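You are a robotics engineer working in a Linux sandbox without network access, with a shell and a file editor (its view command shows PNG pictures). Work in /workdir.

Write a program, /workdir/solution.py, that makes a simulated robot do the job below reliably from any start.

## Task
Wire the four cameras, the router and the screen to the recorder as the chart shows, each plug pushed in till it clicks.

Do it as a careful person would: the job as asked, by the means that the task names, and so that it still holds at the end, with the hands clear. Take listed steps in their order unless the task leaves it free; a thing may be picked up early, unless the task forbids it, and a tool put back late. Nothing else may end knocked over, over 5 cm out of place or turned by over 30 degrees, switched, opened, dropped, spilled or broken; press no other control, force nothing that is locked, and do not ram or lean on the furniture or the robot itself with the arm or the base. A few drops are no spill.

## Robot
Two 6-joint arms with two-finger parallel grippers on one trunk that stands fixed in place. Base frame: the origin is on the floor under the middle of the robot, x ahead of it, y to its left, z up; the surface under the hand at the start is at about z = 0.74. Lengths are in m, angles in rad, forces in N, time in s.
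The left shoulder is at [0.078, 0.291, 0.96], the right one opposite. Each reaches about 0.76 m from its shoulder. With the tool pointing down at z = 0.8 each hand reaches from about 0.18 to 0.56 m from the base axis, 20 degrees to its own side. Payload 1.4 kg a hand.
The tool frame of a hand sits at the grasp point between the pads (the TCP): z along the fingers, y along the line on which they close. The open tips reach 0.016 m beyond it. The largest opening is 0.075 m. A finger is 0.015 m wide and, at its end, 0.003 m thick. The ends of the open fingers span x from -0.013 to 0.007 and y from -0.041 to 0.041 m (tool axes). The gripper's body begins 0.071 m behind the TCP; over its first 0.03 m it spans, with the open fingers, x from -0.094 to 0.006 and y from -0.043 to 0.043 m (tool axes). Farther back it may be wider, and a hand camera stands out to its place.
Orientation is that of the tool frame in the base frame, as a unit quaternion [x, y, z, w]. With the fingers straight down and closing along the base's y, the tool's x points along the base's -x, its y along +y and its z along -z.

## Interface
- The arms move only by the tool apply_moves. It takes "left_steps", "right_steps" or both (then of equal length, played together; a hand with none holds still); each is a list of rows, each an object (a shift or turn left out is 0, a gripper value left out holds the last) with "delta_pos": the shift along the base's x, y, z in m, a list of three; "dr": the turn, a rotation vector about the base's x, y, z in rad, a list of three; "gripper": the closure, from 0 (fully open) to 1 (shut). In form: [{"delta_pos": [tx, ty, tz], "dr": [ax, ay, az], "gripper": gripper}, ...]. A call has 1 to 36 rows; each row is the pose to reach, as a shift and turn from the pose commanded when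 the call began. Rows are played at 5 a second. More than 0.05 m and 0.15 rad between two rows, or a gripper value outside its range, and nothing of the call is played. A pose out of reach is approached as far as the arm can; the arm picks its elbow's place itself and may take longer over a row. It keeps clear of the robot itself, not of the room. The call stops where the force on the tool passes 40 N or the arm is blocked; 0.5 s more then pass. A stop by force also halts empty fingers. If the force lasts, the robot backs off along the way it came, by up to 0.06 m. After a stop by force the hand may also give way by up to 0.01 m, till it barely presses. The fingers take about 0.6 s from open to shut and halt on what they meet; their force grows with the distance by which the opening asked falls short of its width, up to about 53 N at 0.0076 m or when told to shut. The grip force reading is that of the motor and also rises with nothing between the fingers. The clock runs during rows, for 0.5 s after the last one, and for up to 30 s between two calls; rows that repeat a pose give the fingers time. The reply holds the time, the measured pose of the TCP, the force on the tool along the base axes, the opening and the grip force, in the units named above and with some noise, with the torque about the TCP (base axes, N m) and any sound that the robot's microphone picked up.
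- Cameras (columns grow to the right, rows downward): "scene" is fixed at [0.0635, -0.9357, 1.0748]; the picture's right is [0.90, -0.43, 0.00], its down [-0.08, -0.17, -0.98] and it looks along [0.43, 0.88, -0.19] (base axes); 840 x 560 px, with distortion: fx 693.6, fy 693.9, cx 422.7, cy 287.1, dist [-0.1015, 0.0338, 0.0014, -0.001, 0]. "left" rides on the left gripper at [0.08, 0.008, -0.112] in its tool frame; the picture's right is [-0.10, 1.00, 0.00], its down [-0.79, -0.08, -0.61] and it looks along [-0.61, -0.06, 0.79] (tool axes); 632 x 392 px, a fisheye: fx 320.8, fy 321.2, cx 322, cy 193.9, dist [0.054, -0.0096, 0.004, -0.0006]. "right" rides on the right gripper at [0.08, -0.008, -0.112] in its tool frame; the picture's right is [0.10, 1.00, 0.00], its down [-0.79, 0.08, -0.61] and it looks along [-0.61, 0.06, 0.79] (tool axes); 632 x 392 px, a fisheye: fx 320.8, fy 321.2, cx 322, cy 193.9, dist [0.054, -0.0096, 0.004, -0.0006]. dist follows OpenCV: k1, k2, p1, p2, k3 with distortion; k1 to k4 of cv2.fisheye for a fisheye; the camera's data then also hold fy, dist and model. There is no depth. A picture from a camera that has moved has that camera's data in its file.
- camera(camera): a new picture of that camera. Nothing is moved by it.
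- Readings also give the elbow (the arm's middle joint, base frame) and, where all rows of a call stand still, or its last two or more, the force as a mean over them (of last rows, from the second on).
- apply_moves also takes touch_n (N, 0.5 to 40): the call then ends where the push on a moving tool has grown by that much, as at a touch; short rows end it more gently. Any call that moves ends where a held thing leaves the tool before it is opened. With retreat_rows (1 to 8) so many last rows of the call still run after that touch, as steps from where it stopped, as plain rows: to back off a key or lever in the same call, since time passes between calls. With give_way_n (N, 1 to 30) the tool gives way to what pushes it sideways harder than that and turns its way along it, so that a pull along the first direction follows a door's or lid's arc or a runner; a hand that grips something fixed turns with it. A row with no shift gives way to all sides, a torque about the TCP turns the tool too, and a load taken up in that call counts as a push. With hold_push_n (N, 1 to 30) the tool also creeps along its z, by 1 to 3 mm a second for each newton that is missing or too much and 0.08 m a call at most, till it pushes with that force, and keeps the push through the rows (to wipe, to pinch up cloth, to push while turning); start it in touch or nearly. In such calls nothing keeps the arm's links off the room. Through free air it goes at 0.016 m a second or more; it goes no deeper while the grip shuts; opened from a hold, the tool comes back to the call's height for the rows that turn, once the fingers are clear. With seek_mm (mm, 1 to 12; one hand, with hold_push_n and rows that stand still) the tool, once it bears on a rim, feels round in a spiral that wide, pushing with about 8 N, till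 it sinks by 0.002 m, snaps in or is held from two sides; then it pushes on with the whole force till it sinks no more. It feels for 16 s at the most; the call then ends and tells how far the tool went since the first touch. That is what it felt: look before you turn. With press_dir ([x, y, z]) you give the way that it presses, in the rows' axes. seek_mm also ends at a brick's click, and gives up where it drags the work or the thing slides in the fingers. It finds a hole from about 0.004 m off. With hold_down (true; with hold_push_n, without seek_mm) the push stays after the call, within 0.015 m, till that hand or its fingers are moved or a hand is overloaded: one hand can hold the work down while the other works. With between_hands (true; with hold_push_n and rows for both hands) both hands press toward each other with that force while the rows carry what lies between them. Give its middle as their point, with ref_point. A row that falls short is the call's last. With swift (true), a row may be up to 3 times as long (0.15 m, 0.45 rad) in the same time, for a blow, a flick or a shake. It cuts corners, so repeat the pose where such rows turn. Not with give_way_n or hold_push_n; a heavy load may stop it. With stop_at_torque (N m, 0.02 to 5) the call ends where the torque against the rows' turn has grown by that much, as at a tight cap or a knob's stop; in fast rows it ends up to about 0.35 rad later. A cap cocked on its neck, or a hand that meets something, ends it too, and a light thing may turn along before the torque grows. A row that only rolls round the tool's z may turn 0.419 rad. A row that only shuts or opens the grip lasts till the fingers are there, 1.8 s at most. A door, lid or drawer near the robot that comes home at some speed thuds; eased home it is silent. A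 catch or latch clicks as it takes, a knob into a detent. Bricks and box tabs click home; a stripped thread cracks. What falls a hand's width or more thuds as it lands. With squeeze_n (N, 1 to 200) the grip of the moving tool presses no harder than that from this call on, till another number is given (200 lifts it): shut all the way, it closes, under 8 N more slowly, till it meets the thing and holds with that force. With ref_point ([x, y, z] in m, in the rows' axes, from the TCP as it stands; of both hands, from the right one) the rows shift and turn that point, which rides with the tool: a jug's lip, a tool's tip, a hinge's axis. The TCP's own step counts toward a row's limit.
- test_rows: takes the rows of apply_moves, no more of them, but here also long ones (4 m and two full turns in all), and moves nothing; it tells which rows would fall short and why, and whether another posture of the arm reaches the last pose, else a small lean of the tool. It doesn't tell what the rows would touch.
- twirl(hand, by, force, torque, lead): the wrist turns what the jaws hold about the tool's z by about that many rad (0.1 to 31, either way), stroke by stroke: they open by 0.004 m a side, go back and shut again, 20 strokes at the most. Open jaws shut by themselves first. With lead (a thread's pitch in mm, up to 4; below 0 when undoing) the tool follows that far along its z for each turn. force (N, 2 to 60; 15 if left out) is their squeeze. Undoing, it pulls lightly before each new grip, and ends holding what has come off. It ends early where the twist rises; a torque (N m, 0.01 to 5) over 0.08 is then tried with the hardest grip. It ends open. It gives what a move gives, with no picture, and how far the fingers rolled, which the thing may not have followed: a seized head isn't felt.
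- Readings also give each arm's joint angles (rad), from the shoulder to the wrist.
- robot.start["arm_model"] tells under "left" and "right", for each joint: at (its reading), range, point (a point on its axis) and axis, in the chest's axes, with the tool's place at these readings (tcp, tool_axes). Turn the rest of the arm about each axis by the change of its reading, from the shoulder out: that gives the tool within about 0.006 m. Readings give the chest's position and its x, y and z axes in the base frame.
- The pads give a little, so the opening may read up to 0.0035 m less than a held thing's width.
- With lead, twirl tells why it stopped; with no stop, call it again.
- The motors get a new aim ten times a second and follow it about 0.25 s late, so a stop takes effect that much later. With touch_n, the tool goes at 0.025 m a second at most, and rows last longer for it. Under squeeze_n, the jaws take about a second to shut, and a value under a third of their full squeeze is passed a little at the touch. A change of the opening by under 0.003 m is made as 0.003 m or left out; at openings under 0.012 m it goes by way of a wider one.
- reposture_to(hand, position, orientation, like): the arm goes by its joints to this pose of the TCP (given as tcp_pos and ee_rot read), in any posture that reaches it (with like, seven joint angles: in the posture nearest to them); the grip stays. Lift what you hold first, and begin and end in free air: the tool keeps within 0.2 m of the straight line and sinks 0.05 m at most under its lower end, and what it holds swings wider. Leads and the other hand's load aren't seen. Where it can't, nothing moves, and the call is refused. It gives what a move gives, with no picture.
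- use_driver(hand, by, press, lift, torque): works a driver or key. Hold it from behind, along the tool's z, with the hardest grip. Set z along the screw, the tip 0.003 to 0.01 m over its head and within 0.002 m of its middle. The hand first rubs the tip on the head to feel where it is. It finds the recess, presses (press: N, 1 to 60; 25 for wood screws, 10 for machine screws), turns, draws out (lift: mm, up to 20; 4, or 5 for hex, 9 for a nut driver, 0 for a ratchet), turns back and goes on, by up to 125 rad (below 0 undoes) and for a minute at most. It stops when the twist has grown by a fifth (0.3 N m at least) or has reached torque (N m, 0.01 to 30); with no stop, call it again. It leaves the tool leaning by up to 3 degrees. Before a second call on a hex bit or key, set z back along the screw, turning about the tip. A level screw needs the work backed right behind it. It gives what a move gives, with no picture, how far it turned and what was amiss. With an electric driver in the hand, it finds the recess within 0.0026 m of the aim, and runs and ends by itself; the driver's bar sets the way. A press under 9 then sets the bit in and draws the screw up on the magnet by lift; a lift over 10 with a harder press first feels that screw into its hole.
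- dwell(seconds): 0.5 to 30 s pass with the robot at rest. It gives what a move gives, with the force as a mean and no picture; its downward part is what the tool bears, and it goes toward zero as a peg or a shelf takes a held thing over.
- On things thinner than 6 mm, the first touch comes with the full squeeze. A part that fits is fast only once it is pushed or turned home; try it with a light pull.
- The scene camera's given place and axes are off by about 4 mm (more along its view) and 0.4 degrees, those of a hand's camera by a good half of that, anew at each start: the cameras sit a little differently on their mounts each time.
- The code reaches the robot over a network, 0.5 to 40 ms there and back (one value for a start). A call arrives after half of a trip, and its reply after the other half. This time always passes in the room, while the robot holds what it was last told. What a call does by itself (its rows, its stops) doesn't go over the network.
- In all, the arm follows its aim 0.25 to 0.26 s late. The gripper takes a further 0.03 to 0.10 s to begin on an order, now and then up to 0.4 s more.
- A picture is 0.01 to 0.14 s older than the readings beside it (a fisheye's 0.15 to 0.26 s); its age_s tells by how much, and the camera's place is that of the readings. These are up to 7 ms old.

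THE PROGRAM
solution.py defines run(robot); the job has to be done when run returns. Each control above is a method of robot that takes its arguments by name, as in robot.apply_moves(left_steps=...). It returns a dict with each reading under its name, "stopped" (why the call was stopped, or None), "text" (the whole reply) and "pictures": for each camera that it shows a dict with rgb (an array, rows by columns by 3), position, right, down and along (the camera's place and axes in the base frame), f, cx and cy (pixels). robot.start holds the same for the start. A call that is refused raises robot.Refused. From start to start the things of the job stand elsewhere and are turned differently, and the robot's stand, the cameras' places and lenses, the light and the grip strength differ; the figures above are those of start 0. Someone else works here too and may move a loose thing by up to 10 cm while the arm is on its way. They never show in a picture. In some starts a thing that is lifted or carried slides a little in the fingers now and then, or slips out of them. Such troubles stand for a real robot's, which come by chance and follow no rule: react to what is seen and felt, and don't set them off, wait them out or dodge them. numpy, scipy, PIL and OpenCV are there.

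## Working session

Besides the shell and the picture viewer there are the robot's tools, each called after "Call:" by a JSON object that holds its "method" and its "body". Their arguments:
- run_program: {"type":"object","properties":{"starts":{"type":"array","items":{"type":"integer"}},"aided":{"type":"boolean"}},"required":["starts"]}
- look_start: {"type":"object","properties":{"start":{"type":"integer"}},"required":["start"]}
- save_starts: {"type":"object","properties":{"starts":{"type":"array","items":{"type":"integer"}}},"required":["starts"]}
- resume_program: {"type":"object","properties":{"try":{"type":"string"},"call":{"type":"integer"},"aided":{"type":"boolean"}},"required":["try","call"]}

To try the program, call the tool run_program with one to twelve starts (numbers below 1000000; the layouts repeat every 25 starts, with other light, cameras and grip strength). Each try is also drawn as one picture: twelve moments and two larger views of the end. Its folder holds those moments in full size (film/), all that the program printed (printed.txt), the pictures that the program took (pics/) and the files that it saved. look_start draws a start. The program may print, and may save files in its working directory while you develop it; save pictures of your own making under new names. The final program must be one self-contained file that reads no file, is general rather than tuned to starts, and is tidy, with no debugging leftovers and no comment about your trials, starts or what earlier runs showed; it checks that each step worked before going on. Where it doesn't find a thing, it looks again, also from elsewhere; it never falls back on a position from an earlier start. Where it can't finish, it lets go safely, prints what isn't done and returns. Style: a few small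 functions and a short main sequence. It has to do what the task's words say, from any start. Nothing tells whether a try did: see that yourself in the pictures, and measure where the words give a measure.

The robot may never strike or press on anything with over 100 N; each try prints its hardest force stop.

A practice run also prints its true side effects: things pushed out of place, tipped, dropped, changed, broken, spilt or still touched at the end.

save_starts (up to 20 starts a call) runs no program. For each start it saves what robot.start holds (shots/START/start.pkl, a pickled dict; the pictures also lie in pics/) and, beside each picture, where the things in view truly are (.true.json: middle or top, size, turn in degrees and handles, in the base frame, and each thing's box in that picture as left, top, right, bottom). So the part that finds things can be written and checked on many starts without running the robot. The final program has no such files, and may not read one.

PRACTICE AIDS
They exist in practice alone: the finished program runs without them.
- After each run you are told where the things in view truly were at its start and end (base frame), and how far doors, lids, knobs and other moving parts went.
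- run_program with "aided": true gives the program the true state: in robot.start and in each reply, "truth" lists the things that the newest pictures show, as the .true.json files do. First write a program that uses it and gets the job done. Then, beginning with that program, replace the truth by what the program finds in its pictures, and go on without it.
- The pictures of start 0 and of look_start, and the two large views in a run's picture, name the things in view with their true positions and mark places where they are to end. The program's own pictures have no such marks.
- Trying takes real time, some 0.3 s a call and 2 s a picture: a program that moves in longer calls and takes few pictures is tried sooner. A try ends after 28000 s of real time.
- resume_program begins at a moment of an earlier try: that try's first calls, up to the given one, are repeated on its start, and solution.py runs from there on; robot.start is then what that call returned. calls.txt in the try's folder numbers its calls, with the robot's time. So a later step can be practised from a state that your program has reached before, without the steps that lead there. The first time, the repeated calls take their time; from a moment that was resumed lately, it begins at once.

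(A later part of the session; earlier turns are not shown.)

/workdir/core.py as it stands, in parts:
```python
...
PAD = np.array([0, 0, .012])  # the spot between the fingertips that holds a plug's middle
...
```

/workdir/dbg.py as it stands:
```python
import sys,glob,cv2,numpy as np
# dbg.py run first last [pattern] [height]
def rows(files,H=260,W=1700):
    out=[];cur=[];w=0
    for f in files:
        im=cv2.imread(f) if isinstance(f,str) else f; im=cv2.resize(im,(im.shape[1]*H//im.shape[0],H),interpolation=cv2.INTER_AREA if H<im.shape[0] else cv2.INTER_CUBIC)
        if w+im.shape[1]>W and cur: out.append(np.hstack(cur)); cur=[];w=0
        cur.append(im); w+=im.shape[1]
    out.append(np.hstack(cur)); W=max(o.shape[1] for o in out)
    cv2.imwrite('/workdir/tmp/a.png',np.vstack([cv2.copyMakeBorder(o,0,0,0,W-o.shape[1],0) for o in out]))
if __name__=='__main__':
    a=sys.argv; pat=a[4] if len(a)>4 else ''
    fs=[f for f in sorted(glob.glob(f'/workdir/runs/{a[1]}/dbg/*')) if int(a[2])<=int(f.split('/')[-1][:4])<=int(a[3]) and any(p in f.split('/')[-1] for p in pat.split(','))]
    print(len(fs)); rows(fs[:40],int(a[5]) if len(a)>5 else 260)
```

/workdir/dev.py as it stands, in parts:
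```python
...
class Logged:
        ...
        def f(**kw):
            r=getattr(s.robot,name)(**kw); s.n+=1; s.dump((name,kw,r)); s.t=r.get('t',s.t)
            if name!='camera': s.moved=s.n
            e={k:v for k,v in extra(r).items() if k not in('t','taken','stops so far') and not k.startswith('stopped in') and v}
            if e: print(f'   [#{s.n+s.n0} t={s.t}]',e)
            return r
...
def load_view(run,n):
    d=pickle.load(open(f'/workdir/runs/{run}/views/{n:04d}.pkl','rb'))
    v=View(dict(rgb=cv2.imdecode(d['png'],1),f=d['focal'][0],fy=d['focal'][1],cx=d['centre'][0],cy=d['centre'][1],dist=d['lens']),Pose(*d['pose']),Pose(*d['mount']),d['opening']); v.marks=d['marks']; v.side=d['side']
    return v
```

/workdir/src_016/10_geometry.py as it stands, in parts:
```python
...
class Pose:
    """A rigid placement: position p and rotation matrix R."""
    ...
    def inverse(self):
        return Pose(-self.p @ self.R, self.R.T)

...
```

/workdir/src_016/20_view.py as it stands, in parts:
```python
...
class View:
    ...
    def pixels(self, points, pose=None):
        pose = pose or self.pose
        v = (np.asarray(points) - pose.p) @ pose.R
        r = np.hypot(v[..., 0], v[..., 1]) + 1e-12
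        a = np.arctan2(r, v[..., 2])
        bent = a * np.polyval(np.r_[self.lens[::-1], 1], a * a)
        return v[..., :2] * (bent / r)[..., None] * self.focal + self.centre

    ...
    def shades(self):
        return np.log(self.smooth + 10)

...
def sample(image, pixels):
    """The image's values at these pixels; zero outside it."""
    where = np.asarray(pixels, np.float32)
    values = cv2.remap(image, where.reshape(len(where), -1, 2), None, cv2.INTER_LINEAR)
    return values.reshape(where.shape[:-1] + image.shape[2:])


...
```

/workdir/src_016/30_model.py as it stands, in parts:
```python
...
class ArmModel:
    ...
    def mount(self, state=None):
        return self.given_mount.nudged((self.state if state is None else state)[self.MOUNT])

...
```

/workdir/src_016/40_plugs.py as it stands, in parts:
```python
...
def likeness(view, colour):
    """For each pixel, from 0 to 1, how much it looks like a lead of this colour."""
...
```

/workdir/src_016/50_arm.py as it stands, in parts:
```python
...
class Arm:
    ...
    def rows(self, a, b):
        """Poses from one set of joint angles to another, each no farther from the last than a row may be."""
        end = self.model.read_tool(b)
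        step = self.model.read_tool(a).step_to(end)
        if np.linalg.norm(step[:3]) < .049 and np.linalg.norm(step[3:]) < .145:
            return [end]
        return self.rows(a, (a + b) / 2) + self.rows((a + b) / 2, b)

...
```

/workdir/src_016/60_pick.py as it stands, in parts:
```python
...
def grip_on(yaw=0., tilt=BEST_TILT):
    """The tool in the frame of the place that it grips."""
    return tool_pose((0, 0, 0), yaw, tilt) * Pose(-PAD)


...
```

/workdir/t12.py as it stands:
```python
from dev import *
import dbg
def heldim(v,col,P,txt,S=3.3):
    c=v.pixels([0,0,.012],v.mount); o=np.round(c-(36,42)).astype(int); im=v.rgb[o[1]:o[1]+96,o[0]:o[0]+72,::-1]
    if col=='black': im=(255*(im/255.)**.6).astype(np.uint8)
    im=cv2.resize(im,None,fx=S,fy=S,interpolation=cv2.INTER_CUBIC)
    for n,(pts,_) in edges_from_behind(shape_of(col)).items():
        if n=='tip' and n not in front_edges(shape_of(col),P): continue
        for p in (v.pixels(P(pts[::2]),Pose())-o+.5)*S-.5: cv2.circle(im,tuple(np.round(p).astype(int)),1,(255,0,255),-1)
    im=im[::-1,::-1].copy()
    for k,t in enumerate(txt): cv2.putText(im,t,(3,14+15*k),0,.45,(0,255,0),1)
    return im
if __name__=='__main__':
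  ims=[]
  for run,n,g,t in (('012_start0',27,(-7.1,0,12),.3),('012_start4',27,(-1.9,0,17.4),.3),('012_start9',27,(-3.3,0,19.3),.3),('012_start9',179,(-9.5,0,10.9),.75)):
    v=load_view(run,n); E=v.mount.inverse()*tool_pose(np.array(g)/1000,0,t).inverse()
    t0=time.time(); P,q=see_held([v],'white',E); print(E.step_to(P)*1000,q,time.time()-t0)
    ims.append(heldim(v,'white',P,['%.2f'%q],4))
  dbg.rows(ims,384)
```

```bash
cd /workdir && cat > t26.py <<'E'
from t12 import *
import glob,re
out=[]
for d in sorted(glob.glob(f'runs/{sys.argv[1]}_*')):
    run=d[5:]; N=sorted(int(f[-8:-4]) for f in glob.glob(d+'/views/*'))
    for l in open(d+'/out.txt'):
        if '=====' in l: col=re.findall(r"'(\w+)'",l)[0]
        if '] shut' in l: t=float(re.findall(r'tilt (\S+)',l)[0])
        if '] measure' in l:
            n=int(l[1:5]); vs=[load_view(run,k) for k in [k for k in N if k<=n][-2:]]
            E=vs[0].mount.inverse()*grip_on(0,t).inverse()
            px=vs[0].pixels(E([(0,y,z) for y in np.linspace(-.006,.006,9) for z in np.linspace(.006,.014,7)]),Pose())
            sh={c:np.min([sample(likeness(v,c),px) for v in vs],axis=0).mean() for c in CHART if c!=col}
            c=max(sh,key=sh.get); out.append((sh[c],c,col,run,n,vs[-1],E))
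out.sort(key=lambda o:-o[0]); print(len(out),[round(float(o[0]),2) for o in out[:50]])
dbg.rows([heldim(o[5],o[2],o[6],[f'{o[3][9:]}:{o[4]}','%s %.2f'%(o[1],o[0])],3) for o in out[:18]],230)
E
python3 t26.py 016
```

```text
208 [1.0, 0.74, 0.71, 0.4, 0.39, 0.32, 0.29, 0.24, 0.24, 0.23, 0.21, 0.21, 0.2, 0.2, 0.2, 0.18, 0.17, 0.16, 0.15, 0.15, 0.15, 0.14, 0.13, 0.13, 0.13, 0.13, 0.13, 0.12, 0.12, 0.12, 0.11, 0.11, 0.1, 0.1, 0.09, 0.09, 0.09, 0.08, 0.08, 0.08, 0.08, 0.07, 0.07, 0.07, 0.06, 0.06, 0.06, 0.05, 0.04, 0.03]
```

View /workdir/tmp/a.png

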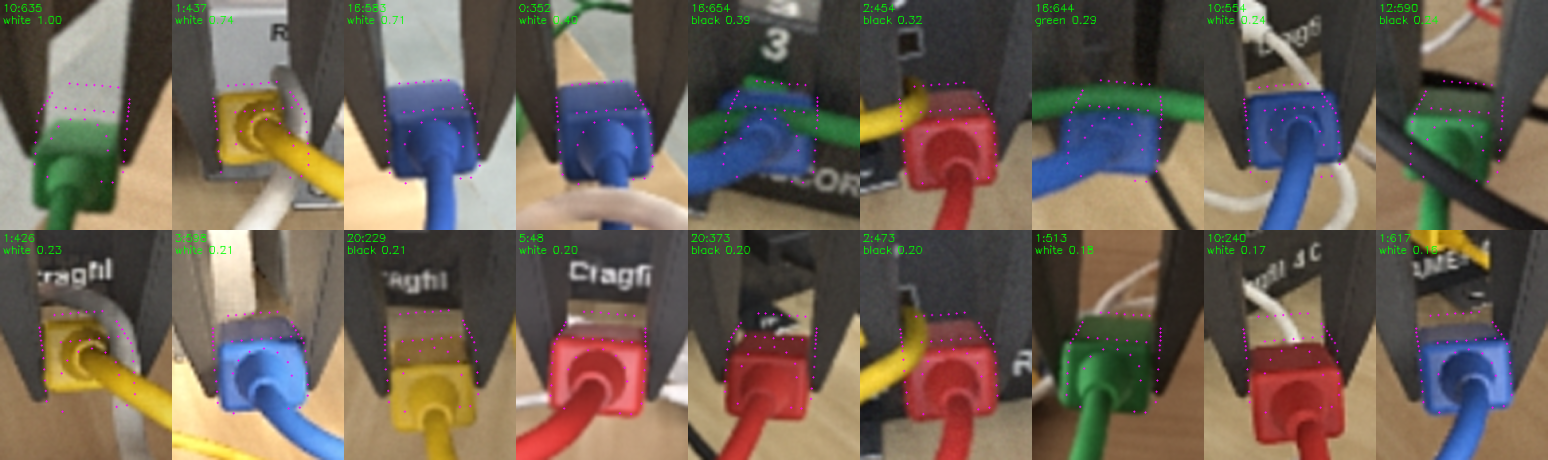

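```bash
cd /workdir && cat > t27.py <<'E'
from dev import *
import glob,re
def finger_offset(view):
    shifts = np.arange(-.005, .005, .0001)
    def grey(depth): return sample(view.shades[...,0], view.pixels([[(.001, s + side * (view.opening / 2 + depth), z) for side in (-1, 1) for z in np.linspace(.004, .014, 6)] for s in shifts], view.mount))
    step = (grey(-.0006) - grey(.0006)).reshape(len(shifts),2,-1).mean(axis=2)
    return shifts[step.argmax(axis=0)], step.max(axis=0)
for d in sorted(glob.glob(f'runs/{sys.argv[1]}_*'))[:8]:
    run=d[5:]; N=sorted(int(f[-8:-4]) for f in glob.glob(d+'/views/*')); M0={}; res={'left':[],'right':[]}; fo={'left':[],'right':[]}
    for n in N[:8]:
        v=load_view(run,n); M0.setdefault(v.side,v.mount); v.mount=M0[v.side]; s,st=finger_offset(v); fo[v.side].append('%.1f(%.1f %.1f)'%(s.mean()*1000,(s[1]-s[0])*1000,st.min()))
    for l in open(d+'/out.txt'):
        if '=====' in l: col=re.findall(r"'(\w+)'",l)[0]
        if '] measure' in l:
            n=int(l[1:5]); v=load_view(run,max(k for k in N if k<=n)); y=-float(re.findall(r'pad \[ *\S+ +(\S+)',l)[0])/1000
            res[v.side].append(('K' if col=='black' else '')+'%.1f'%(1000*(M0[v.side]*v.mount.inverse())(PAD+(0,y,0))[1]))
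    for s in res: print(run[9:],s[0],*fo[s],'|',*res[s])
E
python3 t27.py 016
```

```text
0 l 1.6(1.6 0.1) 0.8(-3.4 0.3) -0.1(-1.7 0.2) | -0.1 -0.4 -0.3 -0.2 -0.2 -0.5
0 r -2.3(1.1 0.1) 0.0(-3.0 0.3) -0.5(-6.3 0.1) 0.1(-2.9 0.4) 0.0(-2.4 0.3) | K0.6 K0.8 0.6 0.1 0.9 0.6 0.7
1 l 0.8(-0.4 0.1) -1.1(-5.1 0.3) -1.3(-4.7 0.3) -1.0(-4.9 0.3) -0.4(-5.6 0.3) | -1.9 -2.1 -2.3 -2.2 -2.6 -7.2 -2.3 -2.0 -2.2 -1.6 -1.8 -1.8 -1.6
1 r -2.1(-0.6 0.1) -0.7(-3.3 0.2) 2.6(-1.4 0.1) | K-0.1 K-0.2 K-1.7 -0.3 0.3 -0.2 -0.2 0.0
10 l 1.5(-2.2 0.1) 1.5(-6.5 0.3) -0.7(-2.1 0.2) | -1.0 -0.9 -1.3 -0.9 -1.0 -0.9 -0.8 -0.7 -1.1 -0.4 -0.8 -1.1 -1.1
10 r 0.8(-0.4 0.1) 1.3(-2.5 0.3) 0.0(-6.8 0.1) 1.8(-2.3 0.3) 1.5(-2.2 0.4) | K2.5 K2.4 K2.3 2.3 2.5 1.9 2.3
12 l 1.6(-0.9 0.1) -1.0(-1.8 0.1) -0.9(-2.4 0.2) -0.0(-3.9 0.2) 0.9(-0.5 0.3) | -0.8 -0.9 -0.0 -0.9 -0.6 -0.8
12 r -1.6(-0.5 0.1) 0.1(-4.2 0.2) 3.6(1.1 0.1) | K1.2 K1.1 1.3 1.1 1.1 1.0
16 l 2.0(2.0 0.0) -1.2(-3.1 0.3) -1.1(-3.2 0.3) | -1.7 -1.6 -1.4 -0.4 -1.7 -1.6 -1.6 -1.7 -1.6
16 r -2.8(1.2 0.1) -1.4(-4.1 0.2) -2.1(-3.5 0.2) -1.8(-3.5 0.2) -2.4(0.4 0.2) | -0.8 K-1.2 K-1.7 K-1.1 -1.0 -1.2 -1.3 -1.2 -1.0 -1.2 -1.1 -1.4 -2.3
2 l 2.5(-0.2 0.1) 0.7(-3.9 0.3) 0.9(-3.9 0.3) -0.0(-2.1 0.2) 0.2(-2.4 0.3) | -0.2 -0.3 -0.3 -0.1 -0.2 -0.1 -0.2 -0.4 -0.4
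2 r -2.9(-0.2 0.1) -0.9(-4.6 0.4) 3.0(-0.6 0.1) | K-0.3 K-0.1 K0.6 K-0.4 K-0.6 K-0.6 K-0.3 K0.8 0.0 -0.0 -0.3
20 l 1.3(-5.2 0.0) 3.5(-2.6 0.3) 3.3(-2.2 0.1) | 3.5 3.6 3.6 3.4 3.4 3.7
20 r -0.5(-1.0 0.1) -0.9(-1.7 0.1) -0.7(-4.7 0.3) 0.3(-2.6 0.2) -0.3(-1.2 0.4) | K0.7 K0.7 K0.7 0.5 0.4 0.7 0.5 -0.5 0.6 0.7 0.7
24 l 1.1(0.1 0.1) 0.4(-5.7 0.3) -0.4(-3.4 0.2) 0.5(-4.7 0.2) 0.4(-3.9 0.2) | -0.6 -0.3 -0.6 -0.3 -0.2 -0.2
24 r 1.3(0.9 0.1) 1.9(-0.9 0.2) 0.1(-5.5 0.1) | K2.5 K2.3 K2.3 K1.9 K2.3 K3.2 K2.3 K1.9 K2.4 K2.0 K1.2 1.8 2.5 1.8
```

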